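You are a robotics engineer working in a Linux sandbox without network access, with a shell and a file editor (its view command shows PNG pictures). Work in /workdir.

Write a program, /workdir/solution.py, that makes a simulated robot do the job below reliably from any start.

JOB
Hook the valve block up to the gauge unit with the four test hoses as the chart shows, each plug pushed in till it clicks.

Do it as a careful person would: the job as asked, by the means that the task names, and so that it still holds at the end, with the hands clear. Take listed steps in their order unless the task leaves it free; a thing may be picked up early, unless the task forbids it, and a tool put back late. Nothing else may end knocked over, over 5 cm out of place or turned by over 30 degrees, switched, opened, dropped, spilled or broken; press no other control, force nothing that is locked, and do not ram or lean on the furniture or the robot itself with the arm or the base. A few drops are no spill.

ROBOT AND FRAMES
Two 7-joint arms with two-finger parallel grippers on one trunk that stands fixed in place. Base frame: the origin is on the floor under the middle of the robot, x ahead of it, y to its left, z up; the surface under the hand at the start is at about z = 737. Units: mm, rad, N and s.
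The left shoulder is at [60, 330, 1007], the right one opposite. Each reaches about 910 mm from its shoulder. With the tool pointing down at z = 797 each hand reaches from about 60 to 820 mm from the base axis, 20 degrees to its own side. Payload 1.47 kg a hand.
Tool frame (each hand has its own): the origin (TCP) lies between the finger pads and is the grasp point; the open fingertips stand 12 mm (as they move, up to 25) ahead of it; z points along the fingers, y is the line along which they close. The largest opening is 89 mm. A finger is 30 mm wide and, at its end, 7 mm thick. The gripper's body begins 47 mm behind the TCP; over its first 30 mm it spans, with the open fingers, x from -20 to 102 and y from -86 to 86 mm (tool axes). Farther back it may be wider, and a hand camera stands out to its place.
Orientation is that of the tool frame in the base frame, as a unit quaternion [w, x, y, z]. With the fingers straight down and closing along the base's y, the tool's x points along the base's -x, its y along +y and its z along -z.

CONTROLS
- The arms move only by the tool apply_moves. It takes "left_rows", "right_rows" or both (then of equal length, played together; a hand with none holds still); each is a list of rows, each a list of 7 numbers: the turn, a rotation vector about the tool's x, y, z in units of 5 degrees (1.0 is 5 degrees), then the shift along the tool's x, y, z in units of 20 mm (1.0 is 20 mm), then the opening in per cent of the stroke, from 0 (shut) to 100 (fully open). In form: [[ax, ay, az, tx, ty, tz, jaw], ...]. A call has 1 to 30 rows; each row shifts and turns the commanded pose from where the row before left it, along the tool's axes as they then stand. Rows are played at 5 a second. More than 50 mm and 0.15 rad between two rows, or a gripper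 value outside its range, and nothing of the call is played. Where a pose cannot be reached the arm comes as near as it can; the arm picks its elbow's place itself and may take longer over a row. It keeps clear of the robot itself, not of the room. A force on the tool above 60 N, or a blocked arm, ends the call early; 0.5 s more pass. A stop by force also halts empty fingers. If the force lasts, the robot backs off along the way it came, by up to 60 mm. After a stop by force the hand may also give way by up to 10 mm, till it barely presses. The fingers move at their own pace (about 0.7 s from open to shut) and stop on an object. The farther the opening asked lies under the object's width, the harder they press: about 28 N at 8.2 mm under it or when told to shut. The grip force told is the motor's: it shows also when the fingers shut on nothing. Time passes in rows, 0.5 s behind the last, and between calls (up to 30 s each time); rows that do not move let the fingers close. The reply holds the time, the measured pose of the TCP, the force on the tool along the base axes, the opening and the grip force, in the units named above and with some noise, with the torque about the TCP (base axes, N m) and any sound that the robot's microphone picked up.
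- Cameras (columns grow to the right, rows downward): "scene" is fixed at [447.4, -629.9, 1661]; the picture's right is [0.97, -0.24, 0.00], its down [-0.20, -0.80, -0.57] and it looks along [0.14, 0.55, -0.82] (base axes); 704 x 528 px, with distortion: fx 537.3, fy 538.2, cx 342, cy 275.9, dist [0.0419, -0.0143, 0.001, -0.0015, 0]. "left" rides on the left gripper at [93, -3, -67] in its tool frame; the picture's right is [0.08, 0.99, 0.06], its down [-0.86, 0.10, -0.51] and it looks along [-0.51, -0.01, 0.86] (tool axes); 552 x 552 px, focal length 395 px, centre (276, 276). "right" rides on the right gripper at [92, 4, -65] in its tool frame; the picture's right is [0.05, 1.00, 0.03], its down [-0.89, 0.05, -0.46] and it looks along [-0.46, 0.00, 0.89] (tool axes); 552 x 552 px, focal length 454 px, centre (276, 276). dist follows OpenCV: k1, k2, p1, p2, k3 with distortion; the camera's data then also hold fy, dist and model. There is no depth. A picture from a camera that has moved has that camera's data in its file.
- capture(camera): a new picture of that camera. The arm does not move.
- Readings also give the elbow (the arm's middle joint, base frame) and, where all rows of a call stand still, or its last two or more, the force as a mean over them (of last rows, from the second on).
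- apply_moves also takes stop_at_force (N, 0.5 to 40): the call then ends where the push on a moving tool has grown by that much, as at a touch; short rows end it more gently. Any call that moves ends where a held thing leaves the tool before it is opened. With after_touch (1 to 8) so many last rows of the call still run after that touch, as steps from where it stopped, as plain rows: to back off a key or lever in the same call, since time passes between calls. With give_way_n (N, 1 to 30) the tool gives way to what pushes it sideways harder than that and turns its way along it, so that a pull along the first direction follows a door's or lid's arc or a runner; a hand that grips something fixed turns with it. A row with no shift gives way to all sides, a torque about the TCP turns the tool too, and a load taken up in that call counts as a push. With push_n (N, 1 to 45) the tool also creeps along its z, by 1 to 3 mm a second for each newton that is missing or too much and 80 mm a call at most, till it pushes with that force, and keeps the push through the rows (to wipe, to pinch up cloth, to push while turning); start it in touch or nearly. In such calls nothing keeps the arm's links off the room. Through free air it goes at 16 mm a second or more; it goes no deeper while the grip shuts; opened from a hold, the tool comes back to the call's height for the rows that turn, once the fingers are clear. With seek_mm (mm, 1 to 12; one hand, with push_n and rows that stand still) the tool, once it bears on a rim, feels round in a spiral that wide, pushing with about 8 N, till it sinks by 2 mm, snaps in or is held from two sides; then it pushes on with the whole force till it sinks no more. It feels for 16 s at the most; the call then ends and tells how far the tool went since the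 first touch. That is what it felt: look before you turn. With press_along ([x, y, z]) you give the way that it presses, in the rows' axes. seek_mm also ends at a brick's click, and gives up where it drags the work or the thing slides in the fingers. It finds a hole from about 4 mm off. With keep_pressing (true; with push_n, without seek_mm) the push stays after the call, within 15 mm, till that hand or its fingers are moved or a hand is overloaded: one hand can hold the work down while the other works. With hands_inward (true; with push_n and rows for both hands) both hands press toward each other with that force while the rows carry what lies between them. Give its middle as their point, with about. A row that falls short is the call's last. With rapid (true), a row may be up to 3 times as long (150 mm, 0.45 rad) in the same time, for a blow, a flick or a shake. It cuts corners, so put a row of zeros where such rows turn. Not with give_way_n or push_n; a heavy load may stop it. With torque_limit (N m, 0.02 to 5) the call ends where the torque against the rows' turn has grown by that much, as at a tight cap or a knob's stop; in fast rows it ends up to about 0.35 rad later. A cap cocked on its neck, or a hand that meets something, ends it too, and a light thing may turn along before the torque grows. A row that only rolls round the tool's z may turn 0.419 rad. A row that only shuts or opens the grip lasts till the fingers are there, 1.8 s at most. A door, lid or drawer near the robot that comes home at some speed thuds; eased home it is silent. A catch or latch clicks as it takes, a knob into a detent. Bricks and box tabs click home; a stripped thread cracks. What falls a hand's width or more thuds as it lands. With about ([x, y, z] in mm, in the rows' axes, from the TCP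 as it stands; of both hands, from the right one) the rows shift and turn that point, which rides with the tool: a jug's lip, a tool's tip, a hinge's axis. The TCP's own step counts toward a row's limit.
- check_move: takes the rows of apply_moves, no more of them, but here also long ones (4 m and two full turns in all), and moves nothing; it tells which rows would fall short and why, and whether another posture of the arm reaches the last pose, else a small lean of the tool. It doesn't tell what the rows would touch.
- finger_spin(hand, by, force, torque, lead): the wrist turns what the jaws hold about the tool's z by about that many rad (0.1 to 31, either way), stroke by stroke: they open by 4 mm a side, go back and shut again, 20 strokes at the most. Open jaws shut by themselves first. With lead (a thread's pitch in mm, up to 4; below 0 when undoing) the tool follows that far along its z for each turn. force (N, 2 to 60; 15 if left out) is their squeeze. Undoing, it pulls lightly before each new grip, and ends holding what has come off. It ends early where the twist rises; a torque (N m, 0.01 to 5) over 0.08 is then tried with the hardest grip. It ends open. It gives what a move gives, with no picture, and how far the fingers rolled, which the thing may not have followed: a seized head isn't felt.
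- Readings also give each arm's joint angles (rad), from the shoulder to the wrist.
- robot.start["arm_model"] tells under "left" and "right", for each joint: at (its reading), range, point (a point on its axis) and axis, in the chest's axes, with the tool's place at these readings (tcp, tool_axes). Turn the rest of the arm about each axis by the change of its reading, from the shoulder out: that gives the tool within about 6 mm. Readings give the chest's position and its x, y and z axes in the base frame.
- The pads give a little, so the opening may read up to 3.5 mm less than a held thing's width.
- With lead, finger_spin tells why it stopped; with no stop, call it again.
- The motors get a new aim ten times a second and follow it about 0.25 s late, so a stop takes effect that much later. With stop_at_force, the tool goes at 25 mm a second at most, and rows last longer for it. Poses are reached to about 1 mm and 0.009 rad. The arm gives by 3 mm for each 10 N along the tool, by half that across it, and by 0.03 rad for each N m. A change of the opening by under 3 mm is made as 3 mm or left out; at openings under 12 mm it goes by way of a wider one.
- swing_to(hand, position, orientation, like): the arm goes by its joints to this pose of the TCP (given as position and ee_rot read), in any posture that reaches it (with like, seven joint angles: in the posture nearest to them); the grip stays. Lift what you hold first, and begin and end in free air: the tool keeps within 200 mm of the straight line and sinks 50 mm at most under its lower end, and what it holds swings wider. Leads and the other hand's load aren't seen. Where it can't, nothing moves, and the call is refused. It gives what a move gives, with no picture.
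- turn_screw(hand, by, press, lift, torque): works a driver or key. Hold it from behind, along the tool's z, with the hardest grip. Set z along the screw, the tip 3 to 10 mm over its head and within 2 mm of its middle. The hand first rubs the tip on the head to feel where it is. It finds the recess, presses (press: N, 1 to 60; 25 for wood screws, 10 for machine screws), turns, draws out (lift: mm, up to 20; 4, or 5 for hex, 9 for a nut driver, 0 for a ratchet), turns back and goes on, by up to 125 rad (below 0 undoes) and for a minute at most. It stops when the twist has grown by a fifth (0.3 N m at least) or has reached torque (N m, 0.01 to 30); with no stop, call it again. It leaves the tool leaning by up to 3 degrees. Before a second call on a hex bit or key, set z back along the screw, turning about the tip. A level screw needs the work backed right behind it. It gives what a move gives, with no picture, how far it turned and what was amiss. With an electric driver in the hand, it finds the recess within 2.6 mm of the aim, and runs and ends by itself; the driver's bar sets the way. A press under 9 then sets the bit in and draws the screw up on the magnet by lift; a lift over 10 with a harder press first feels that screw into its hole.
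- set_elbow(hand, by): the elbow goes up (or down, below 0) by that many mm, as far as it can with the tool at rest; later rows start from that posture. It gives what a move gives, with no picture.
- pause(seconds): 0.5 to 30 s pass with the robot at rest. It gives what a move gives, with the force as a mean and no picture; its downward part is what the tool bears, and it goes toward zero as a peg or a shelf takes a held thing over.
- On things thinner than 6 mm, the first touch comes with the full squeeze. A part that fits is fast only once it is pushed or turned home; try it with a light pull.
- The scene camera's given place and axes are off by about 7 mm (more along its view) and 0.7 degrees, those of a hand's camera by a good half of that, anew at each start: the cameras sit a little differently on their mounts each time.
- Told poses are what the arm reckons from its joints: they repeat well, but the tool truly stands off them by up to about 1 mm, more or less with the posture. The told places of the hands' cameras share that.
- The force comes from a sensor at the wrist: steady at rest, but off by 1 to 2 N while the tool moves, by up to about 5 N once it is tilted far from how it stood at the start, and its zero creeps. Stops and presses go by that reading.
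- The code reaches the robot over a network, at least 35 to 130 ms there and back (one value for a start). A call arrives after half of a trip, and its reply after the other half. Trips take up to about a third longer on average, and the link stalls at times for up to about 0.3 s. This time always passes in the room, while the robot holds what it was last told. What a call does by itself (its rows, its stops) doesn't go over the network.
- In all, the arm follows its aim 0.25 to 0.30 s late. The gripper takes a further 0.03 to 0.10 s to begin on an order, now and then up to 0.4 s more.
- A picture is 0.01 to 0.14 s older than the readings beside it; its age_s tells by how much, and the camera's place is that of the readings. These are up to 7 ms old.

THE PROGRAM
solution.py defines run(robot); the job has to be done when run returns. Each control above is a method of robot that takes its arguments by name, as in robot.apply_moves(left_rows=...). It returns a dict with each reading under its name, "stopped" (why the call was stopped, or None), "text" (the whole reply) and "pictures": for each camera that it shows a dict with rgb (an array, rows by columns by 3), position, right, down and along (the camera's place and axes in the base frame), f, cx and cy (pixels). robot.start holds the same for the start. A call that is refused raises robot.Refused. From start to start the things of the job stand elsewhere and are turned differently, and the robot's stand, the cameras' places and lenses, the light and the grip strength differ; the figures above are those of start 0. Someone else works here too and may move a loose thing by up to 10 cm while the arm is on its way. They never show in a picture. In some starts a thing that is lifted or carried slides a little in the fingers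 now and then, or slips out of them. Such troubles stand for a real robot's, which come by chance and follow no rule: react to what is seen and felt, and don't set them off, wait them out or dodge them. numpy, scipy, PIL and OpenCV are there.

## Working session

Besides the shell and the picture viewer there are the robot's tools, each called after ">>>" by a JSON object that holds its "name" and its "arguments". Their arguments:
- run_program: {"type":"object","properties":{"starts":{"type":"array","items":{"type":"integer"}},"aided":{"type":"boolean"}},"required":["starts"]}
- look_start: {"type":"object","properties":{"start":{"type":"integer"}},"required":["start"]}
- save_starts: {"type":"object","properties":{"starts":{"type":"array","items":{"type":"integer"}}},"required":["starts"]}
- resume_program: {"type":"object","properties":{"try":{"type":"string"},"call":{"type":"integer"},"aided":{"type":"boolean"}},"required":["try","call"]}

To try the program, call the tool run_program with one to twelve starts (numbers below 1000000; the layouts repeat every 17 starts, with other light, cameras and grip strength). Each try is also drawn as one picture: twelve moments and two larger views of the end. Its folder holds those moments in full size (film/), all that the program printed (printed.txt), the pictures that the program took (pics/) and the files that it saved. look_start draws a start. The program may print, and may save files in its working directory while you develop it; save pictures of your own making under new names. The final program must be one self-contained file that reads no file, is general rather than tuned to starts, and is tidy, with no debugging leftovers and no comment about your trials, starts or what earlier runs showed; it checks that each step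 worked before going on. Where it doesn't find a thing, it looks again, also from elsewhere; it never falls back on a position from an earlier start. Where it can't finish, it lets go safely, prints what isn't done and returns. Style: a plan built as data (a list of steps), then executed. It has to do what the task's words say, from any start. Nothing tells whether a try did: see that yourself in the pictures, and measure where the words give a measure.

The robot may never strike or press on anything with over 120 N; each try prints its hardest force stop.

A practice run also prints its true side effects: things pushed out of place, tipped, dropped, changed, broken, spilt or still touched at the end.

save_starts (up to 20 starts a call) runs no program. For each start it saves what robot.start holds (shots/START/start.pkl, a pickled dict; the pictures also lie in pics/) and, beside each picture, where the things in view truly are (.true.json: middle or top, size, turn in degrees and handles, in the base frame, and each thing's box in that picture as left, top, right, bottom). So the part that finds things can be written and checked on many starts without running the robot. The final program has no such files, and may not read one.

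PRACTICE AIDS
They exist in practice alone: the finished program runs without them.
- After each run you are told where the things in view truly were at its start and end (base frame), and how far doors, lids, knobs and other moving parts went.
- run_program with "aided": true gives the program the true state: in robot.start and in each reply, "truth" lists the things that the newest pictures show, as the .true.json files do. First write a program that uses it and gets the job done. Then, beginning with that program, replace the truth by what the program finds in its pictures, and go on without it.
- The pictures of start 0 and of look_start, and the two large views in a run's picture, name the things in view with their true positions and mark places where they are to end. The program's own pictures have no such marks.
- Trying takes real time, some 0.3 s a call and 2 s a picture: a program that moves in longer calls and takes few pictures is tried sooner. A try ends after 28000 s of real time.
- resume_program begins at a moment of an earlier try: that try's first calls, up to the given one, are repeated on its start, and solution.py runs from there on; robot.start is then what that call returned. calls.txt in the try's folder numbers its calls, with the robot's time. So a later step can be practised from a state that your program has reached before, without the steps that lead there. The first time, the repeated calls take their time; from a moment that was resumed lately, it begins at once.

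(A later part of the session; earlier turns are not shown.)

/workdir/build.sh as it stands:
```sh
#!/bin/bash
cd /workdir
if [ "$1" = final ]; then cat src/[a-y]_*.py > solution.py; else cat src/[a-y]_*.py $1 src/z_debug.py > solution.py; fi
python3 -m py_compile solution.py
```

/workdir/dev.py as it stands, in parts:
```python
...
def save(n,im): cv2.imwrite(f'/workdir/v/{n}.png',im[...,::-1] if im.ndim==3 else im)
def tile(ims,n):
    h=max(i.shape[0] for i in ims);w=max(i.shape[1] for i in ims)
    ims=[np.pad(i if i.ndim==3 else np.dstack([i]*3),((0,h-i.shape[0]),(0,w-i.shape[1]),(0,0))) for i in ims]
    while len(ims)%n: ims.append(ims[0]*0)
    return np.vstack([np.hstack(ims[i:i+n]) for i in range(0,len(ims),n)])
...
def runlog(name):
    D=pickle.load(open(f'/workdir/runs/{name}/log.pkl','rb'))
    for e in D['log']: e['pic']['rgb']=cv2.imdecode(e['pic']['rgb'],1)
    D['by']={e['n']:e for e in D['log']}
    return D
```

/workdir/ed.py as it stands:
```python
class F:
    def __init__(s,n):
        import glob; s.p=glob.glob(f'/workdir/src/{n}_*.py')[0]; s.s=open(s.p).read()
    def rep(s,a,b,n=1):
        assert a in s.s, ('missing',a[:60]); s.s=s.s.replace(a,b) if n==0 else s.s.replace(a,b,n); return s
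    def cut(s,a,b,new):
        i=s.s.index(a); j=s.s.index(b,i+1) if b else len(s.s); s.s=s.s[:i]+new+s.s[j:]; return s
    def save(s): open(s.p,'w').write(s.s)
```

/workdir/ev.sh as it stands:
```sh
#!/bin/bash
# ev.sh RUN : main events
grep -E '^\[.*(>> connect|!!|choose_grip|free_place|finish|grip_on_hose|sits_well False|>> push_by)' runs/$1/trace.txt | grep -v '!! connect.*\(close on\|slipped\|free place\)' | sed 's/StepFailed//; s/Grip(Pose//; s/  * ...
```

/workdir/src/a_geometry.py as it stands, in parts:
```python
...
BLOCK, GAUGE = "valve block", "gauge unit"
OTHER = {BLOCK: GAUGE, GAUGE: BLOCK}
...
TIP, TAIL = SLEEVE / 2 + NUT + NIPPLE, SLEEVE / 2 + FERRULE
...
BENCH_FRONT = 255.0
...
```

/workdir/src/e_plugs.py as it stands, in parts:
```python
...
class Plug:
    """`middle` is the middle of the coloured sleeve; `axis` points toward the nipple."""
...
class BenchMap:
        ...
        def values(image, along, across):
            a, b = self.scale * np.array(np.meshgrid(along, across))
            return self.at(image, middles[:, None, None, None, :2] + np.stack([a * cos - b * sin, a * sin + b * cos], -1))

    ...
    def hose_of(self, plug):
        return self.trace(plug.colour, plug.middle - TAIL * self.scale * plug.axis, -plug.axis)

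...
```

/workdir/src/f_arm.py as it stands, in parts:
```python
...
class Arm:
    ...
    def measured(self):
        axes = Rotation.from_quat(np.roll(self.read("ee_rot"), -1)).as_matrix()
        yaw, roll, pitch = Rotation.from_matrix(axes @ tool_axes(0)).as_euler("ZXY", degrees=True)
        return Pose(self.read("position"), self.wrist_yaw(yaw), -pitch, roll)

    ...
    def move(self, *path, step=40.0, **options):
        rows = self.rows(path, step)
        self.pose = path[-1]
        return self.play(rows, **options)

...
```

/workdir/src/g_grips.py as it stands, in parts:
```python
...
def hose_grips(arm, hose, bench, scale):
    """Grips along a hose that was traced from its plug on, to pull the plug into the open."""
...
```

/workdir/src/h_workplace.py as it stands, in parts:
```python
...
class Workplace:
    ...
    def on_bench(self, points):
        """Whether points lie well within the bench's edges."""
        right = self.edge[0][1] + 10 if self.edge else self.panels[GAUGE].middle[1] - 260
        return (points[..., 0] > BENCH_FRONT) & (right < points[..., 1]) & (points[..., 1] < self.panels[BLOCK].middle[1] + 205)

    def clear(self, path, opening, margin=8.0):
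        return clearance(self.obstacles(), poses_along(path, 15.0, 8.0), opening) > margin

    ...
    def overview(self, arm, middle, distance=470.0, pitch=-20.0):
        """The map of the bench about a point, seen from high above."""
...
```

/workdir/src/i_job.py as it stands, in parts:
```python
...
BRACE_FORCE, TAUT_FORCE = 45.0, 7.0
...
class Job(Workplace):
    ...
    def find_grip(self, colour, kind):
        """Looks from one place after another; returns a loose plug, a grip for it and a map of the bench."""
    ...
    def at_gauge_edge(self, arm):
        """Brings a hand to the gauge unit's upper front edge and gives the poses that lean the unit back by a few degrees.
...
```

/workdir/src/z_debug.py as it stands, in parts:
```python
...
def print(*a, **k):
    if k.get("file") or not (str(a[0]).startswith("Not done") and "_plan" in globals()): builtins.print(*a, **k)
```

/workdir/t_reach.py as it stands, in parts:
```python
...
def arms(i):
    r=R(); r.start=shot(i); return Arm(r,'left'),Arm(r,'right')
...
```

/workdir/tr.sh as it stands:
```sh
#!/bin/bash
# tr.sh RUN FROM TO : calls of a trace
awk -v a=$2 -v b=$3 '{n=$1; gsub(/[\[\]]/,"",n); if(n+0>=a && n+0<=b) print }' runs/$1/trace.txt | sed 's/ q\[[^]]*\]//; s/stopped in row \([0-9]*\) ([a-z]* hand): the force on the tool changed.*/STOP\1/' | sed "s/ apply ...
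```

```bash
cd /workdir; ./ev.sh 027_start33 150 | head -24; ./ev.sh 025_start16 150 | head -20; python3 - <<'E'
import dev, numpy as np, cv2
for r in ('027_start33','025_start16'):
    D=dev.runlog(r); last=None
    for e in D['log']:
        if e['truth']:
            x=[(t['centre'],t['yaw']) for t in e['truth'] if t['name']=='white hose plug']
            if x!=last and len(x)==2: print(e['n'],x); last=x
E
```

```text
[46] == choose_grip ([677.8 9.4 769.4] [-22.4 28. 0. ]) w22 b8 RELAY c58)
[54] == free_place Pose([591.1 196.1 769.4] [40. 28. 0.])
[75] !! draw_out ('its plug has not come into the open')
[82] == choose_grip ([602. 202.7 767.1] [44.1 9. 0. ]) w27 b0 DIRECT c0)
[89] == free_place Pose([312. 236.9 767.2] [40. 9. 0.])
[106] !! draw_out ('its plug has not come into the open')
[113] == choose_grip ([311.5 236. 767.1] [46.4 9. 0. ]) w27 b0 DIRECT c0)
[120] == free_place Pose([372. 236.9 767.2] [40. 9. 0.])
[137] !! draw_out ('its plug has not come into the open')
[139] >> connect (# blue valve block 3)
[144] == choose_grip ([350. 22.9 767.3] [130.2 9. 0. ]) w21 b0 DIRECT c8)
[153] == sits_well False
[153] == free_place Pose([476.9 75.8 767.3] [115. 9. 0.])
[165] == choose_grip ([469.3 82.3 767.1] [95.8 9. 0. ]) w27 b0 DIRECT c0)
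[190] >> connect (# red valve block 0)
[196] == choose_grip ([575.5 167.3 767.1] [126.9 9. 0. ]) w27 b0 DIRECT c0)
[220] >> connect (# white valve block 2)
[226] == choose_grip ([367.3 232.9 767. ] [23.6 9. 0. ]) w27 b0 DIRECT c0)
[251] >> connect (# green valve block 1)
[257] == choose_grip ([547.6 243.5 767. ] [88.3 9. 0. ]) w27 b0 DIRECT c0)
[291] >> connect (# red gauge unit 1)
[296] == choose_grip ([ 624.2 -295.6 767.1] [-95.1 9. 0. ]) w27 b0 DIRECT c0)
[336] >> connect (# green gauge unit 2)
[342] == choose_grip ([ 541.9 -283.1 767. ] [-94.7 9. 0. ]) w27 b0 DIRECT c0)
[42] >> connect (# white valve block 2)
[51] == choose_grip ([259.3 52.6 765.2] [163.7 0. 0. ]) w18 b78 RELAY c99)
[55] == free_place Pose([416.7 119.1 765.2] [163.7 0. 0. ])
[67] == choose_grip ([337.8 99.8 769.3] [235.4 28. 0. ]) w22 b-16 RELAY c63)
[72] == free_place Pose([340.7 55.7 769.3] [140. 28. 0.])
[84] == choose_grip ([353.3 43.3 767.1] [138.4 9. 0. ]) w27 b0 DIRECT c0)
[107] >> connect (# white gauge unit 0)
[115] == choose_grip ([669.8 -77.6 768. ] [-18.1 14. 0. ]) w22 b0 RELAY c49)
[119] == free_place Pose([ 596.1 -269.3 768.1] [-65. 14. 0.])
[131] == choose_grip ([ 596.7 -266.5 767.1] [-71.1 9. 0. ]) w27 b0 DIRECT c0)
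4 [([172.0, 82.0, 741.0], -147.0), ([701.0, 0.0, 748.0], 159.0)]
14 [([172.0, 82.0, 741.0], -136.0), ([701.0, 0.0, 748.0], 159.0)]
30 [([172.0, 82.0, 741.0], -134.0), ([701.0, 0.0, 748.0], 159.0)]
36 [([172.0, 82.0, 741.0], -128.0), ([701.0, 0.0, 748.0], 159.0)]
40 [([172.0, 82.0, 741.0], -129.0), ([701.0, 0.0, 748.0], 159.0)]
63 [([178.0, 81.0, 741.0], 150.0), ([614.0, 215.0, 749.0], 44.0)]
65 [([178.0, 81.0, 741.0], 152.0), ([614.0, 215.0, 749.0], 44.0)]
67 [([178.0, 81.0, 741.0], 148.0), ([614.0, 215.0, 749.0], 44.0)]
71 [([178.0, 81.0, 742.0], 147.0), ([614.0, 215.0, 749.0], 44.0)]
73 [([177.0, 81.0, 741.0], 149.0), ([614.0, 215.0, 749.0], 44.0)]
79 [([177.0, 81.0, 741.0], 152.0), ([614.0, 215.0, 749.0], 44.0)]
81 [([177.0, 80.0, 741.0], 151.0), ([614.0, 215.0, 749.0], 44.0)]
98 [([177.0, 80.0, 741.0], 165.0), ([325.0, 249.0, 749.0], 137.0)]
102 [([177.0, 80.0, 741.0], 164.0), ([325.0, 249.0, 749.0], 137.0)]
104 [([177.0, 80.0, 741.0], 167.0), ([325.0, 249.0, 749.0], 137.0)]
106 [([177.0, 80.0, 741.0], 170.0), ([325.0, 249.0, 749.0], 137.0)]
110 [([177.0, 80.0, 741.0], 172.0), ([325.0, 249.0, 749.0], 137.0)]
112 [([177.0, 80.0, 741.0], 166.0), ([325.0, 249.0, 749.0], 137.0)]
129 [([176.0, 80.0, 741.0], 180.0), ([385.0, 245.0, 748.0], 116.0)]
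133 [([176.0, 80.0, 741.0], 175.0), ([385.0, 245.0, 748.0], 116.0)]
135 [([176.0, 80.0, 741.0], -179.0), ([385.0, 245.0, 748.0], 116.0)]
141 [([177.0, 80.0, 741.0], -178.0), ([385.0, 245.0, 748.0], 116.0)]
143 [([176.0, 80.0, 741.0], 178.0), ([385.0, 245.0, 748.0], 116.0)]
151 [([176.0, 80.0, 741.0], -180.0), ([385.0, 240.0, 748.0], 112.0)]
153 [([177.0, 80.0, 741.0], 176.0), ([385.0, 240.0, 748.0], 112.0)]
162 [([177.0, 80.0, 741.0], -180.0), ([385.0, 240.0, 748.0], 112.0)]
164 [([177.0, 80.0, 741.0], 179.0), ([385.0, 240.0, 748.0], 112.0)]
172 [([177.0, 80.0, 741.0], 177.0), ([385.0, 240.0, 748.0], 112.0)]
174 [([177.0, 80.0, 741.0], 176.0), ([385.0, 240.0, 748.0], 112.0)]
193 [([177.0, 79.0, 741.0], 178.0), ([385.0, 240.0, 748.0], 112.0)]
195 [([177.0, 79.0, 741.0], -180.0), ([385.0, 240.0, 748.0], 112.0)]
203 [([177.0, 79.0, 741.0], -177.0), ([385.0, 240.0, 748.0], 112.0)]
205 [([177.0, 79.0, 741.0], -179.0), ([385.0, 240.0, 748.0], 112.0)]
223 [([177.0, 79.0, 741.0], 178.0), ([385.0, 240.0, 748.0], 112.0)]
233 [([177.0, 78.0, 741.0], 163.0), ([640.0, 68.0, 828.0], 96.0)]
235 [([177.0, 78.0, 741.0], 163.0), ([672.0, 72.0, 801.0], 96.0)]
254 [([215.0, 77.0, 689.0], 92.0), ([698.0, 74.0, 784.0], 95.0)]
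266 [([215.0, 77.0, 689.0], 92.0), ([698.0, 74.0, 784.0], 96.0)]
4 [([172.0, 57.0, 741.0], -121.0), ([678.0, -97.0, 748.0], -29.0)]
12 [([172.0, 57.0, 741.0], -120.0), ([678.0, -97.0, 748.0], -29.0)]
18 [([172.0, 57.0, 741.0], -121.0), ([678.0, -97.0, 748.0], -29.0)]
20 [([172.0, 57.0, 741.0], -120.0), ([678.0, -97.0, 748.0], -29.0)]
24 [([172.0, 57.0, 741.0], -121.0), ([678.0, -97.0, 748.0], -29.0)]
32 [([172.0, 57.0, 741.0], -120.0), ([678.0, -97.0, 748.0], -29.0)]
34 [([172.0, 57.0, 741.0], -121.0), ([678.0, -97.0, 748.0], -29.0)]
38 [([172.0, 57.0, 741.0], -119.0), ([678.0, -97.0, 748.0], -29.0)]
42 [([172.0, 56.0, 741.0], -121.0), ([678.0, -97.0, 748.0], -29.0)]
44 [([172.0, 56.0, 741.0], -120.0), ([678.0, -97.0, 748.0], -29.0)]
48 [([172.0, 56.0, 741.0], -121.0), ([678.0, -97.0, 748.0], -29.0)]
50 [([172.0, 56.0, 741.0], -120.0), ([678.0, -97.0, 748.0], -29.0)]
64 [([336.0, 100.0, 748.0], 155.0), ([677.0, -97.0, 748.0], -28.0)]
81 [([336.0, 55.0, 748.0], 51.0), ([677.0, -97.0, 748.0], -28.0)]
91 [([642.0, 67.0, 829.0], -83.0), ([685.0, -83.0, 748.0], 74.0)]
93 [([674.0, 71.0, 801.0], -83.0), ([685.0, -83.0, 748.0], 74.0)]
112 [([698.0, 74.0, 784.0], -85.0), ([685.0, -83.0, 748.0], 74.0)]
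128 [([698.0, 74.0, 784.0], -84.0), ([602.0, -285.0, 748.0], 18.0)]
138 [([698.0, 74.0, 784.0], -83.0), ([659.0, -144.0, 869.0], 94.0)]
148 [([698.0, 74.0, 784.0], -83.0), ([684.0, -67.0, 799.0], 95.0)]
170 [([698.0, 74.0, 784.0], -83.0), ([709.0, -65.0, 784.0], 96.0)]
```

View /workdir/runs/027_start33/film.png

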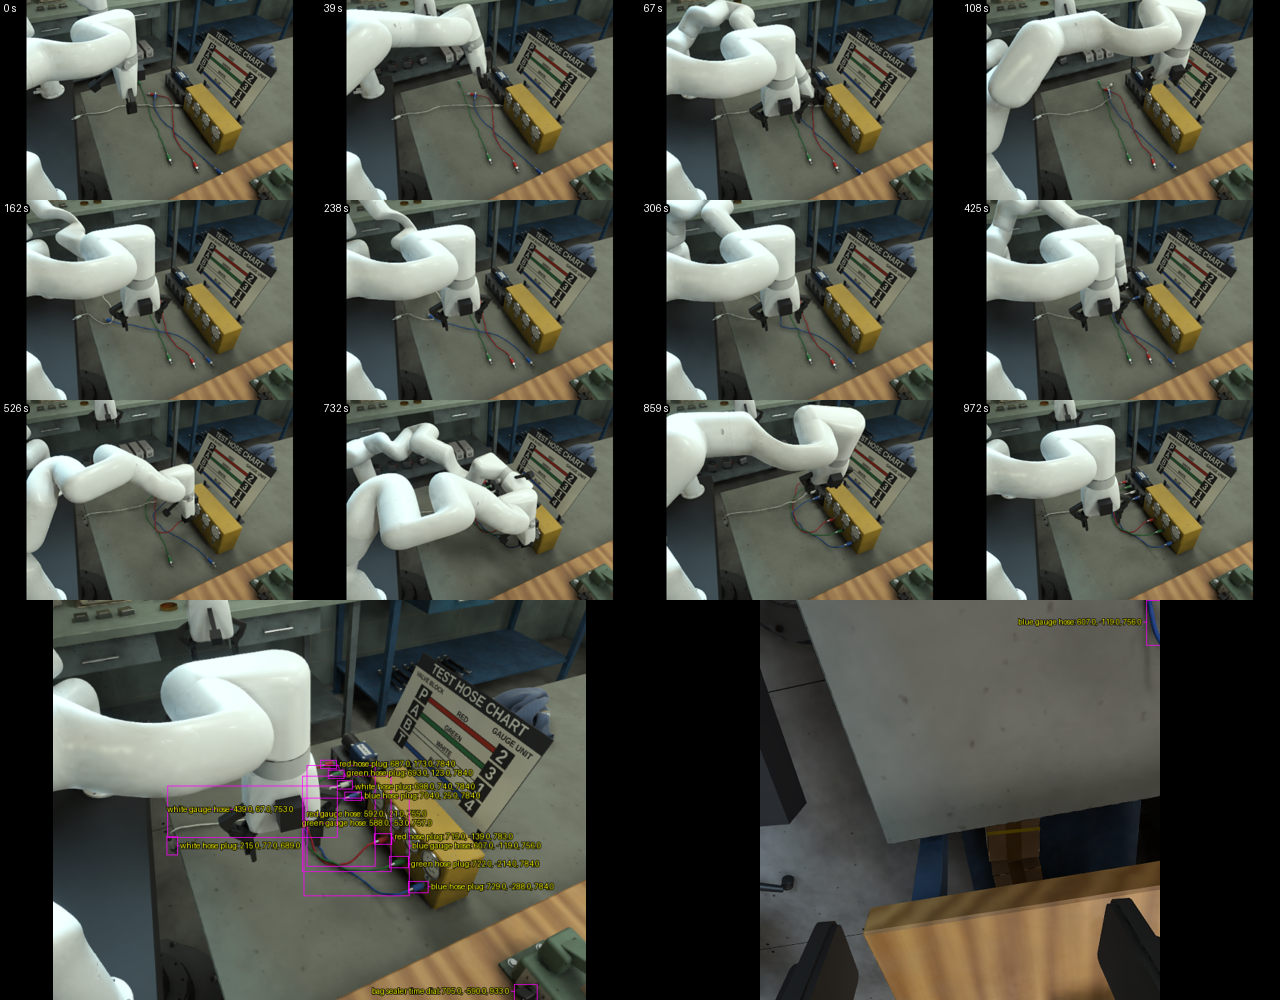

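```bash
cd /workdir && n=$(grep ">> connect (# white gauge" runs/027_start33/trace.txt | head -1 | sed 's/\[\([0-9]*\)\].*/\1/'); ./tr.sh 027_start33 $n $((n+16)) | cut -c1-160; ./tr.sh 027_start33 30 46 | grep -v check | cut -c1-120; python3 - <<E
import dev
D=dev.runlog('027_start33')
ns=[e['n'] for e in D['log'] if $n<e['n']<$n+12]
dev.save('a',dev.tile([D['by'][k]['pic']['rgb'][::1,::1] for k in [40]+ns[-3:]],2))
print(ns)
E
```

```text
  451 t768 r n3 [655.8 -294.3 874.1] F[0.6 0.2 -0.1] w28.3 e1248
[451] == insert True
[451] >> connect (# white gauge unit 0)
  452 t769 r n4 [655.7 -294.3 956.5] F[0.2 0.2 0.1] w28.3 e1264
  453 t773 r n17 [575.7 -255.0 1110.8] F[0.4 0.3 0.2] w88.9 e1290
  454 pic right
  455 t776 r n4 [654.3 -253.8 1108.3] F[0.4 0.2 0.3] w88.9 e1240
  456 pic right
  457 t778 r n6 [659.0 -394.6 986.0] F[0.6 0.2 0.2] w88.9 e1232
  458 pic right
  459 t781 r n9 [413.9 -234.9 1110.2] F[0.8 0.1 0.2] w88.9 e1292
  460 pic right
  461 t785 r n8 [207.4 -238.4 956.5] F[0.6 0.3 0.0] w88.9 e1118
  462 pic right
  463 t786 r n6 [195.7 -258.4 956.3] F[0.5 0.3 0.3] w88.9 e1061 right hand out of reach approached as far as the arm can: row 1 (row 1: the arm would meet the r
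[463] !! examine StepFailed('the right hand fell short of its aim (out of reach)')
[463] !! connect StepFailed('the right hand fell short of its aim (out of reach)')
  464 t787 r n1 [195.5 -258.3 959.9] F[0.5 0.3 0.1] w88.9 e1064
  465 t789 r n7 [419.9 -329.7 1078.3] F[0.6 0.1 0.1] w88.9 e1290
[465] >> connect (# white gauge unit 0)
  466 t791 r n6 [576.5 -253.0 1110.7] F[0.5 0.1 0.1] w88.9 e1288
  467 pic right
  30 pic right
  31 t46 r n21 [577.5 -254.4 1111.6] F[-0.2 0.0 0.1] w88.9 e1287
  32 pic right
[32] == right_edge ([ 569.  -476.2  747.5] 6.00)
  33 t48 r n3 [648.2 -254.7 1107.5] F[-0.1 -0.1 0.2] w88.9 e1235
  34 pic right
  35 t51 r n7 [417.3 -234.8 1111.1] F[0.1 0.0 0.0] w88.9 e1283
  36 pic right
  37 t52 r n1 [417.4 -234.7 1111.2] F[0.1 -0.1 0.1] w88.9 e1283
  38 t53 r n3 [419.9 -330.5 1078.1] F[0.0 0.1 -0.1] w88.9 e1286
  39 t55 l n6 [518.0 176.7 1114.8] F[-0.4 0.4 -0.1] w88.9 e1302
  40 pic left
[40] >> draw_out (# white gauge unit)
  41 t57 l n2 [517.9 176.9 1114.8] F[-0.5 0.3 0.0] w88.9 e1302
  42 pic left
  43 t60 l n8 [670.8 38.1 959.2] F[-0.5 0.2 0.2] w88.9 e1207
  44 pic left
[44] == examine (Plug(white [690.2   4.3 747.5] ax[ 92. -38.  -0.] s0.96) #44)
[46] == choose_grip Grip(Pose([677.8   9.4 769.4] [-22.4  28.    0. ]) w22 b8 RELAY c58)
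[454, 456, 458, 460, 462]
```

View /workdir/v/a.png

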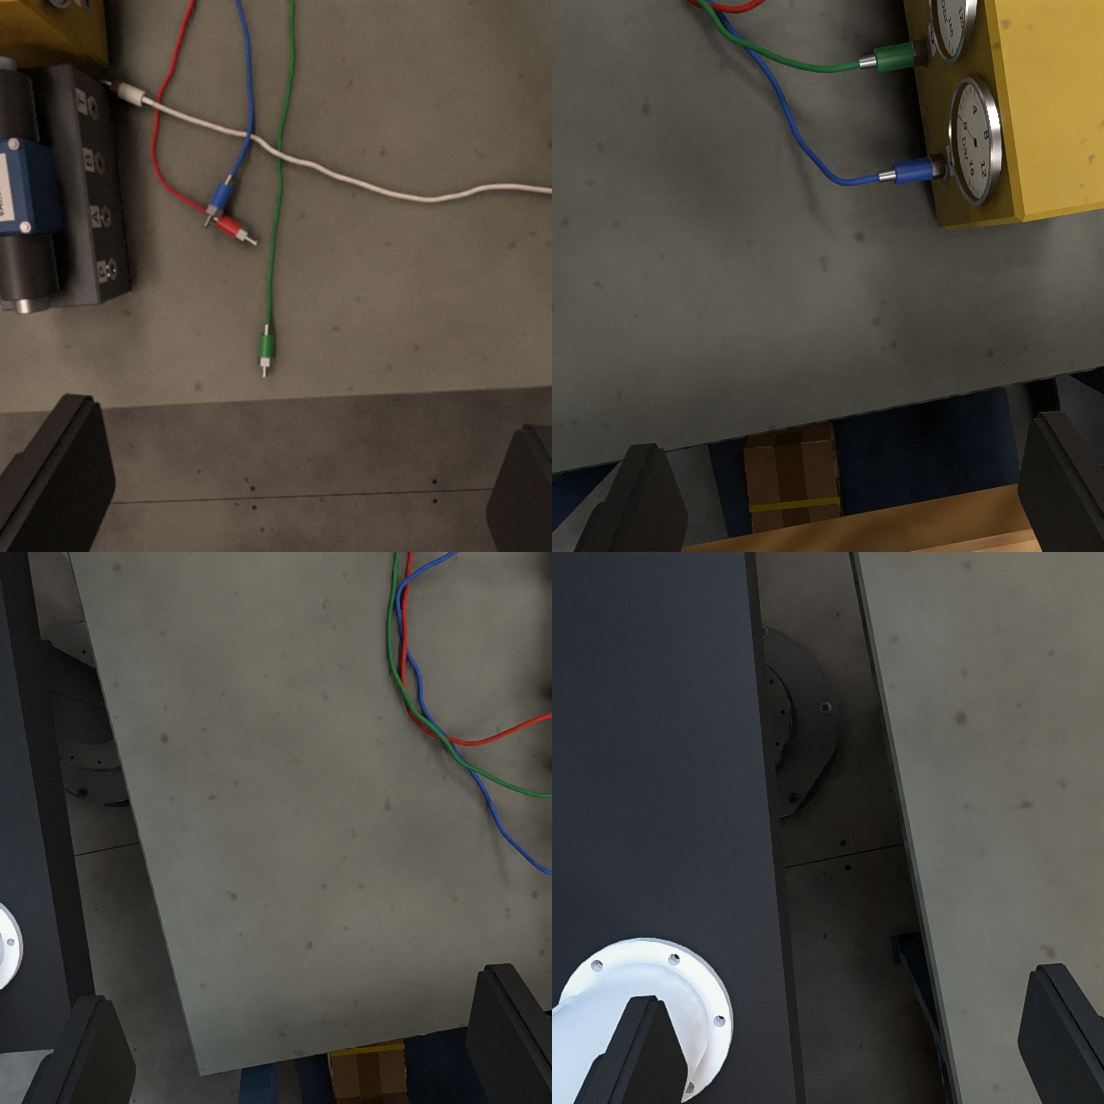

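```bash
cd /workdir && cat x_white.py; cat > e12.py <<'E'
from ed import F
F('f').rep('''        self.rest_posture = None
''','''        self.other, self.rest_posture = None, None
''').rep('''        return np.array(self.reading["right_position" if self.name == "left" else "left_position"], float)
''','''        return np.array(self.reading[f"{self.other.name}_position"], float)
''').rep('''        """Plays rows and returns why they were stopped, or None."""''','''        """Plays rows and returns why they were stopped, or None. After a stop both arms go on from where they stand."""''').rep('''                self.pose = self.measured()
                return self.reading["stopped"] or''','''                self.other.reading = self.reading
                self.pose, self.other.pose = self.measured(), self.other.measured()
                return self.reading["stopped"] or''').save()
F('h').rep('''        self.start_height =''','''        for kind, arm in self.arms.items():
            arm.other = self.arms[OTHER[kind]]
        self.start_height =''').rep('''        for back, outward, pitch in ((160, 80, -20), (70, 130, -12), (320, 60, -20), (150, -100, -24), (240, 170, -12)):
''','''        for back, outward, pitch in ((160, 80, -20), (70, 130, -12), (320, 60, -20),
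                                     (330, -190, -24), (150, -120, -24), (240, 170, -12)):
''').cut('''    def on_bench''','''    def clear(''','''    def on_bench(self, points, slack=0.0):
        """Whether points lie well within the bench's edges."""
        right = self.edge[0][1] + 10 if self.edge else self.panels[GAUGE].middle[1] - 260
        left = self.panels[BLOCK].middle[1] + 205
        return (points[..., 0] > BENCH_FRONT - slack) & (right - slack < points[..., 1]) & (points[..., 1] < left + slack)

''').rep('''        other = OTHER[kind]
        if (colour, other) in self.entered:
            return plugs
''','''        plugs, other = [plug for plug in plugs if self.on_bench(plug.middle, 40.0)], OTHER[kind]
        if (colour, other) in self.entered:
            return plugs
''').save()
f=F('i')
f.rep('''        helper = next(other for other in self.arms.values() if other is not arm)
        with self.at_gauge_edge(helper) as tilts:
            for tilt in tilts:
                helper.move(tilt, step=3.0)
''','''        with self.at_gauge_edge(arm.other) as tilts:
            for tilt in tilts:
                arm.other.move(tilt, step=3.0)
''').rep('(14, 22, 30, 38, 46)','(18, 22, 28, 34, 40, 46)')
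f.rep('''            plug = Plug(key[0], hose[0] + TAIL * self.scale * axis, axis)
            grips = [grip for grip in hose_grips(arm, hose, self.bench, self.scale) if grip.behind > 70]
''','''            plug = Plug(key[0], hose[0] + (TAIL * self.scale + UNSEEN_HOSE) * axis, axis)
            grips = [replace(grip, behind=grip.behind + UNSEEN_HOSE)
                     for grip in hose_grips(arm, hose, self.bench, self.scale) if grip.behind > 60]
''').rep('''BRACE_FORCE, TAUT_FORCE = 45.0, 7.0
''','''BRACE_FORCE, TAUT_FORCE = 45.0, 7.0
# How much of a hose is taken to lie beyond the place where it goes out of sight.
UNSEEN_HOSE = 60.0
''')
f.rep('''        """Pulls a hose by its other end until the plug for a unit lies in the open."""''','''        """Pulls a hose by its other end until the plug for a unit has come away from the units."""''')
f.rep('''        plug, grip, overview = self.find_grip(*other)
''','''        plug, grip, overview = self.find_grip(*other)
        if overview.hose_of(plug)[-1][0] < BENCH_FRONT + 100:
            return
''').save()
E
python3 e12.py; cat > x_white.py <<'E'
_plan = plan_connections
def plan_connections(job, kind): return [s for s in _plan(job, kind) if s.arguments[0] == "white"]
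ROUNDS = 1; _CAP = 600
E
./build.sh x_white.py
```

```text
_CAP = 420
_plan = 0
def plan_connections(job):
    return [Step("connect", ("white", kind, job.wiring["white", kind]), tries=3) for kind in (BLOCK, GAUGE)]
ROUNDS = 1
```

>>> {"name": "run_program", "arguments": {"starts": [14,31,65,82,16,33,50,67], "aided": true}}

```text
start 14: the program ran to its end; ended at 600 s after 331 calls; force stops 0; side effects: none; picture: runs/028_start14/film.png
truly, at the start (base frame, mm): red gauge hose middle [584.0, -3.0, 736.0]; red hose plug middle [661.0, 251.0, 740.0], turned 60.0 degrees; red hose plug middle [595.0, -228.0, 740.0], turned -50.0 degrees; green gauge hose middle [500.0, -51.0, 735.0]; green hose plug middle [521.0, 195.0, 740.0], turned 113.0 degrees; green hose plug middle [484.0, -307.0, 740.0], turned 66.0 degrees; white gauge hose middle [688.0, -122.0, 735.0]; white hose plug middle [644.0, 153.0, 740.0], turned 100.0 degrees; white hose plug middle [724.0, -397.0, 743.0], turned 148.0 degrees; blue gauge hose middle [556.0, -90.0, 735.0]; blue hose plug middle [558.0, 179.0, 740.0], turned 92.0 degrees; blue hose plug middle [509.0, -359.0, 740.0], turned 80.0 degrees; bag sealer time dial middle [616.0, -589.0, 925.0], turned to 60.0 degrees (shut 0.0, open 120.0)
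truly, at the end (base frame, mm): red gauge hose middle [587.0, 2.0, 735.0]; red hose plug middle [661.0, 253.0, 740.0], turned 46.0 degrees; red hose plug middle [588.0, -258.0, 740.0], turned 125.0 degrees; green gauge hose middle [500.0, -51.0, 735.0]; green hose plug middle [484.0, -307.0, 740.0], turned 67.0 degrees; white gauge hose middle [631.0, -142.0, 744.0]; white hose plug middle [703.0, 68.0, 777.0], turned -89.0 degrees; white hose plug middle [701.0, -368.0, 740.0], turned 173.0 degrees; blue gauge hose middle [557.0, -90.0, 735.0]; blue hose plug middle [509.0, -360.0, 740.0], turned 83.0 degrees; bag sealer time dial middle [616.0, -589.0, 925.0], turned to 60.0 degrees (shut 0.0, open 120.0); gauge unit middle [742.0, -185.0, 809.0], turned -96.0 degrees
truly, parts that move: bag sealer time dial turns from 0 (shut) to 120 (open) degrees: 60 at the start, 60 to 60 on the way, 60 at the end
draw_out('white', 'gauge unit'): the hose holds the plug back
connect('white', 'valve block', 2): the hose holds the plug back
connect('white', 'gauge unit', 0): the hose holds the plug back
connect('white', 'gauge unit', 0): the hose holds the plug back
connect('white', 'gauge unit', 0): the hose holds the plug back
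DEV CAP
real 965s cpu 43s

start 31: the program ran to its end; ended at 434 s after 242 calls; force stops 0; side effects: none; picture: runs/028_start31/film.png
truly, at the start (base frame, mm): red gauge hose middle [585.0, -4.0, 736.0]; red hose plug middle [661.0, 253.0, 740.0], turned 57.0 degrees; red hose plug middle [595.0, -243.0, 740.0], turned -77.0 degrees; green gauge hose middle [500.0, -51.0, 735.0]; green hose plug middle [520.0, 196.0, 740.0], turned 113.0 degrees; green hose plug middle [484.0, -308.0, 740.0], turned 67.0 degrees; white gauge hose middle [688.0, -122.0, 735.0]; white hose plug middle [644.0, 153.0, 740.0], turned 100.0 degrees; white hose plug middle [724.0, -397.0, 743.0], turned 148.0 degrees; blue gauge hose middle [557.0, -90.0, 735.0]; blue hose plug middle [558.0, 179.0, 740.0], turned 96.0 degrees; blue hose plug middle [509.0, -360.0, 740.0], turned 82.0 degrees
truly, at the end (base frame, mm): red gauge hose middle [586.0, -4.0, 736.0]; red hose plug middle [661.0, 253.0, 740.0], turned 57.0 degrees; red hose plug middle [593.0, -249.0, 740.0], turned -179.0 degrees; green gauge hose middle [444.0, -17.0, 736.0]; green hose plug middle [521.0, 196.0, 740.0], turned 107.0 degrees; green hose plug middle [477.0, -241.0, 740.0], turned 119.0 degrees; white gauge hose middle [600.0, 7.0, 757.0]; white hose plug middle [703.0, 68.0, 777.0], turned 61.0 degrees; white hose plug middle [724.0, -62.0, 778.0], turned 80.0 degrees; blue gauge hose middle [554.0, -88.0, 735.0]; blue hose plug middle [557.0, 182.0, 740.0], turned 105.0 degrees; blue hose plug middle [509.0, -359.0, 740.0], turned 88.0 degrees
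real 689s cpu 23s

start 65: the program ran to its end; ended at 348 s after 190 calls; force stops 0; side effects: none; picture: runs/028_start65/film.png
truly, at the start (base frame, mm): red gauge hose middle [586.0, -5.0, 736.0]; red hose plug middle [661.0, 255.0, 740.0], turned 58.0 degrees; red hose plug middle [583.0, -262.0, 740.0], turned -125.0 degrees; green gauge hose middle [495.0, -49.0, 735.0]; green hose plug middle [513.0, 209.0, 740.0], turned 108.0 degrees; green hose plug middle [488.0, -318.0, 740.0], turned 82.0 degrees; white gauge hose middle [688.0, -122.0, 735.0]; white hose plug middle [644.0, 153.0, 740.0], turned 100.0 degrees; white hose plug middle [724.0, -398.0, 743.0], turned 149.0 degrees; blue gauge hose middle [556.0, -90.0, 735.0]; blue hose plug middle [558.0, 180.0, 740.0], turned 98.0 degrees; blue hose plug middle [509.0, -362.0, 740.0], turned 83.0 degrees
truly, at the end (base frame, mm): red gauge hose middle [587.0, -5.0, 735.0]; red hose plug middle [661.0, 255.0, 740.0], turned 58.0 degrees; green gauge hose middle [497.0, -49.0, 735.0]; green hose plug middle [513.0, 210.0, 740.0], turned 109.0 degrees; green hose plug middle [488.0, -318.0, 740.0], turned 83.0 degrees; white gauge hose middle [590.0, -46.0, 752.0]; white hose plug middle [703.0, 68.0, 777.0], turned 80.0 degrees; white hose plug middle [731.0, -63.0, 778.0], turned 62.0 degrees; blue gauge hose middle [554.0, -89.0, 735.0]; blue hose plug middle [558.0, 180.0, 740.0], turned 101.0 degrees; blue hose plug middle [508.0, -359.0, 740.0], turned 88.0 degrees; bag sealer time dial middle [616.0, -589.0, 925.0], turned to 60.0 degrees (shut 0.0, open 120.0)
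truly, parts that move: bag sealer time dial turns from 0 (shut) to 120 (open) degrees: 60 at the start, 60 to 60 on the way, 60 at the end
real 515s cpu 18s

start 82: the program ran to its end; ended at 366 s after 201 calls; force stops 0; side effects: none; picture: runs/028_start82/film.png
truly, at the start (base frame, mm): red gauge hose middle [586.0, -4.0, 736.0]; red hose plug middle [661.0, 253.0, 740.0], turned 57.0 degrees; red hose plug middle [593.0, -248.0, 740.0], turned -82.0 degrees; green gauge hose middle [499.0, -50.0, 735.0]; green hose plug middle [518.0, 199.0, 740.0], turned 112.0 degrees; green hose plug middle [484.0, -308.0, 740.0], turned 68.0 degrees; white gauge hose middle [688.0, -122.0, 735.0]; white hose plug middle [644.0, 153.0, 740.0], turned 100.0 degrees; white hose plug middle [724.0, -398.0, 743.0], turned 149.0 degrees; blue gauge hose middle [557.0, -90.0, 735.0]; blue hose plug middle [558.0, 180.0, 740.0], turned 96.0 degrees; blue hose plug middle [509.0, -361.0, 740.0], turned 83.0 degrees; gauge unit middle [744.0, -186.0, 810.0], turned -96.0 degrees
truly, at the end (base frame, mm): red gauge hose middle [580.0, 3.0, 736.0]; red hose plug middle [661.0, 253.0, 740.0], turned 57.0 degrees; red hose plug middle [558.0, -233.0, 740.0], turned -48.0 degrees; green gauge hose middle [497.0, -48.0, 735.0]; green hose plug middle [521.0, 203.0, 740.0], turned 111.0 degrees; green hose plug middle [485.0, -310.0, 740.0], turned 76.0 degrees; white gauge hose middle [559.0, 33.0, 753.0]; white hose plug middle [703.0, 68.0, 777.0], turned 42.0 degrees; white hose plug middle [696.0, -64.0, 778.0], turned 70.0 degrees; blue gauge hose middle [552.0, -87.0, 735.0]; blue hose plug middle [558.0, 181.0, 740.0], turned 103.0 degrees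; blue hose plug middle [508.0, -356.0, 740.0], turned 91.0 degrees; gauge unit middle [743.0, -186.0, 809.0], turned -96.0 degrees
connect('white', 'gauge unit', 0): it slipped out of the fingers
real 537s cpu 21s

start 16: the program ran to its end; ended at 335 s after 195 calls; force stops 0; side effects: none; picture: runs/028_start16/film.png
truly, at the start (base frame, mm): red gauge hose middle [637.0, -90.0, 744.0]; red hose plug middle [578.0, 122.0, 748.0], turned 150.0 degrees; red hose plug middle [629.0, -352.0, 748.0], turned 74.0 degrees; green gauge hose middle [541.0, -14.0, 743.0]; green hose plug middle [548.0, 262.0, 748.0], turned 89.0 degrees; green hose plug middle [539.0, -291.0, 748.0], turned 90.0 degrees; white gauge hose middle [433.0, 17.0, 744.0]; white hose plug middle [172.0, 57.0, 741.0], turned -119.0 degrees; white hose plug middle [678.0, -97.0, 748.0], turned -31.0 degrees; blue gauge hose middle [616.0, -161.0, 745.0]; blue hose plug middle [601.0, 74.0, 748.0], turned 135.0 degrees; blue hose plug middle [717.0, -415.0, 748.0], turned 34.0 degrees
truly, at the end (base frame, mm): red gauge hose middle [626.0, -95.0, 745.0]; red hose plug middle [587.0, 120.0, 748.0], turned 153.0 degrees; red hose plug middle [631.0, -353.0, 748.0], turned 92.0 degrees; green gauge hose middle [509.0, -23.0, 743.0]; green hose plug middle [546.0, 244.0, 748.0], turned 76.0 degrees; green hose plug middle [539.0, -291.0, 748.0], turned 91.0 degrees; white gauge hose middle [444.0, -17.0, 753.0]; white hose plug middle [181.0, 46.0, 738.0], turned -118.0 degrees; white hose plug middle [709.0, -65.0, 784.0], turned -83.0 degrees; blue gauge hose middle [540.0, -225.0, 746.0]; blue hose plug middle [723.0, -407.0, 748.0], turned 24.0 degrees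; bag sealer time dial middle [705.0, -590.0, 933.0], turned to 120.0 degrees (shut 0.0, open 120.0)
truly, parts that move: bag sealer time dial turns from 0 (shut) to 120 (open) degrees: 120 at the start, 120 to 120 on the way, 120 at the end
draw_out('white', 'valve block'): its plug has not come into the open
connect('white', 'valve block', 2): the fingers did not close on it
connect('white', 'valve block', 2): the fingers did not close on it
connect('white', 'valve block', 2): the fingers did not close on it
real 599s cpu 28s

start 33: the program ran to its end; ended at 291 s after 178 calls; force stops 0; side effects: none; picture: runs/028_start33/film.png
truly, at the start (base frame, mm): red gauge hose middle [634.0, -91.0, 744.0]; red hose plug middle [581.0, 134.0, 748.0], turned 140.0 degrees; red hose plug middle [631.0, -358.0, 748.0], turned 90.0 degrees; green gauge hose middle [541.0, -14.0, 743.0]; green hose plug middle [548.0, 262.0, 748.0], turned 90.0 degrees; green hose plug middle [539.0, -291.0, 748.0], turned 90.0 degrees; white gauge hose middle [437.0, 68.0, 744.0]; white hose plug middle [172.0, 82.0, 741.0], turned -150.0 degrees; white hose plug middle [701.0, 0.0, 748.0], turned 170.0 degrees; blue gauge hose middle [623.0, -153.0, 744.0]; blue hose plug middle [603.0, 110.0, 757.0], turned 133.0 degrees; blue hose plug middle [715.0, -413.0, 748.0], turned 110.0 degrees
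truly, at the end (base frame, mm): red gauge hose middle [623.0, -68.0, 744.0]; red hose plug middle [566.0, 187.0, 748.0], turned 130.0 degrees; red hose plug middle [628.0, -341.0, 748.0], turned 82.0 degrees; green gauge hose middle [540.0, -14.0, 743.0]; green hose plug middle [548.0, 262.0, 748.0], turned 88.0 degrees; green hose plug middle [539.0, -291.0, 748.0], turned 90.0 degrees; white gauge hose middle [601.0, 26.0, 762.0]; white hose plug middle [709.0, -65.0, 784.0], turned -91.0 degrees; white hose plug middle [698.0, 74.0, 784.0], turned 79.0 degrees; blue gauge hose middle [623.0, -116.0, 744.0]; blue hose plug middle [582.0, 155.0, 755.0], turned 20.0 degrees; blue hose plug middle [702.0, -380.0, 748.0], turned 108.0 degrees; bag sealer time dial middle [705.0, -590.0, 933.0], turned to 120.0 degrees (shut 0.0, open 120.0)
truly, parts that move: bag sealer time dial turns from 0 (shut) to 120 (open) degrees: 120 at the start, 120 to 120 on the way, 120 at the end; bag sealer arm turns from -24 (shut) to 0 (open) degrees: -24 at the start, -24 to -24 on the way, -24 at the end
real 462s cpu 23s

start 50: the program ran to its end; ended at 418 s after 265 calls; force stops 0; side effects: none; picture: runs/028_start50/film.png
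truly, at the start (base frame, mm): red gauge hose middle [637.0, -90.0, 744.0]; red hose plug middle [578.0, 121.0, 748.0], turned 149.0 degrees; red hose plug middle [629.0, -352.0, 748.0], turned 73.0 degrees; green gauge hose middle [540.0, -14.0, 743.0]; green hose plug middle [548.0, 262.0, 748.0], turned 90.0 degrees; green hose plug middle [539.0, -291.0, 748.0], turned 89.0 degrees; white gauge hose middle [429.0, -4.0, 744.0]; white hose plug middle [218.0, 38.0, 680.0], turned 112.0 degrees; white hose plug middle [661.0, -132.0, 748.0], turned -139.0 degrees; blue gauge hose middle [617.0, -164.0, 746.0]; blue hose plug middle [604.0, 61.0, 748.0], turned 128.0 degrees; blue hose plug middle [724.0, -413.0, 748.0], turned 23.0 degrees
truly, at the end (base frame, mm): red gauge hose middle [647.0, -89.0, 744.0]; red hose plug middle [578.0, 122.0, 748.0], turned 160.0 degrees; red hose plug middle [630.0, -353.0, 748.0], turned 92.0 degrees; green gauge hose middle [540.0, -14.0, 743.0]; green hose plug middle [548.0, 262.0, 748.0], turned 89.0 degrees; green hose plug middle [539.0, -291.0, 748.0], turned 90.0 degrees; white gauge hose middle [433.0, 3.0, 758.0]; white hose plug middle [228.0, -61.0, 671.0], turned 147.0 degrees; white hose plug middle [698.0, 73.0, 784.0], turned 29.0 degrees; blue gauge hose middle [628.0, -88.0, 760.0]; blue hose plug middle [525.0, 40.0, 750.0], turned 84.0 degrees; blue hose plug middle [704.0, -337.0, 748.0], turned -68.0 degrees
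draw_out('white', 'valve block'): its plug has not come into the open
connect('white', 'gauge unit', 0): the hose holds the plug back
connect('white', 'gauge unit', 0): the hose holds the plug back
connect('white', 'gauge unit', 0): the hose holds the plug back
real 674s cpu 39s

start 67: the program ran to its end; ended at 362 s after 211 calls; force stops 0; side effects: none; picture: runs/028_start67/film.png
truly, at the start (base frame, mm): red gauge hose middle [635.0, -89.0, 744.0]; red hose plug middle [580.0, 128.0, 748.0], turned 154.0 degrees; red hose plug middle [630.0, -354.0, 748.0], turned 80.0 degrees; green gauge hose middle [541.0, -14.0, 743.0]; green hose plug middle [548.0, 262.0, 748.0], turned 89.0 degrees; green hose plug middle [539.0, -291.0, 748.0], turned 90.0 degrees; white gauge hose middle [411.0, 28.0, 744.0]; white hose plug middle [150.0, 51.0, 748.0], turned 138.0 degrees; white hose plug middle [669.0, -58.0, 748.0], turned 165.0 degrees; blue gauge hose middle [622.0, -156.0, 744.0]; blue hose plug middle [610.0, 101.0, 750.0], turned 20.0 degrees; blue hose plug middle [716.0, -414.0, 748.0], turned 112.0 degrees; gauge unit middle [775.0, -171.0, 814.0], turned -85.0 degrees
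truly, at the end (base frame, mm): red gauge hose middle [631.0, -90.0, 744.0]; red hose plug middle [580.0, 129.0, 748.0], turned 156.0 degrees; red hose plug middle [630.0, -354.0, 748.0], turned 91.0 degrees; green gauge hose middle [532.0, -15.0, 743.0]; green hose plug middle [548.0, 259.0, 748.0], turned 84.0 degrees; green hose plug middle [539.0, -291.0, 748.0], turned 90.0 degrees; white gauge hose middle [630.0, -56.0, 763.0]; white hose plug middle [698.0, 74.0, 784.0], turned -83.0 degrees; white hose plug middle [709.0, -65.0, 784.0], turned -72.0 degrees; blue gauge hose middle [521.0, -241.0, 744.0]; blue hose plug middle [336.0, -141.0, 748.0], turned 89.0 degrees; blue hose plug middle [709.0, -395.0, 748.0], turned 116.0 degrees; bag sealer time dial middle [705.0, -590.0, 933.0], turned to 120.0 degrees (shut 0.0, open 120.0)
truly, parts that move: bag sealer time dial turns from 0 (shut) to 120 (open) degrees: 120 at the start, 120 to 120 on the way, 120 at the end
draw_out('white', 'valve block'): its plug has not come into the open
real 626s cpu 25s
```

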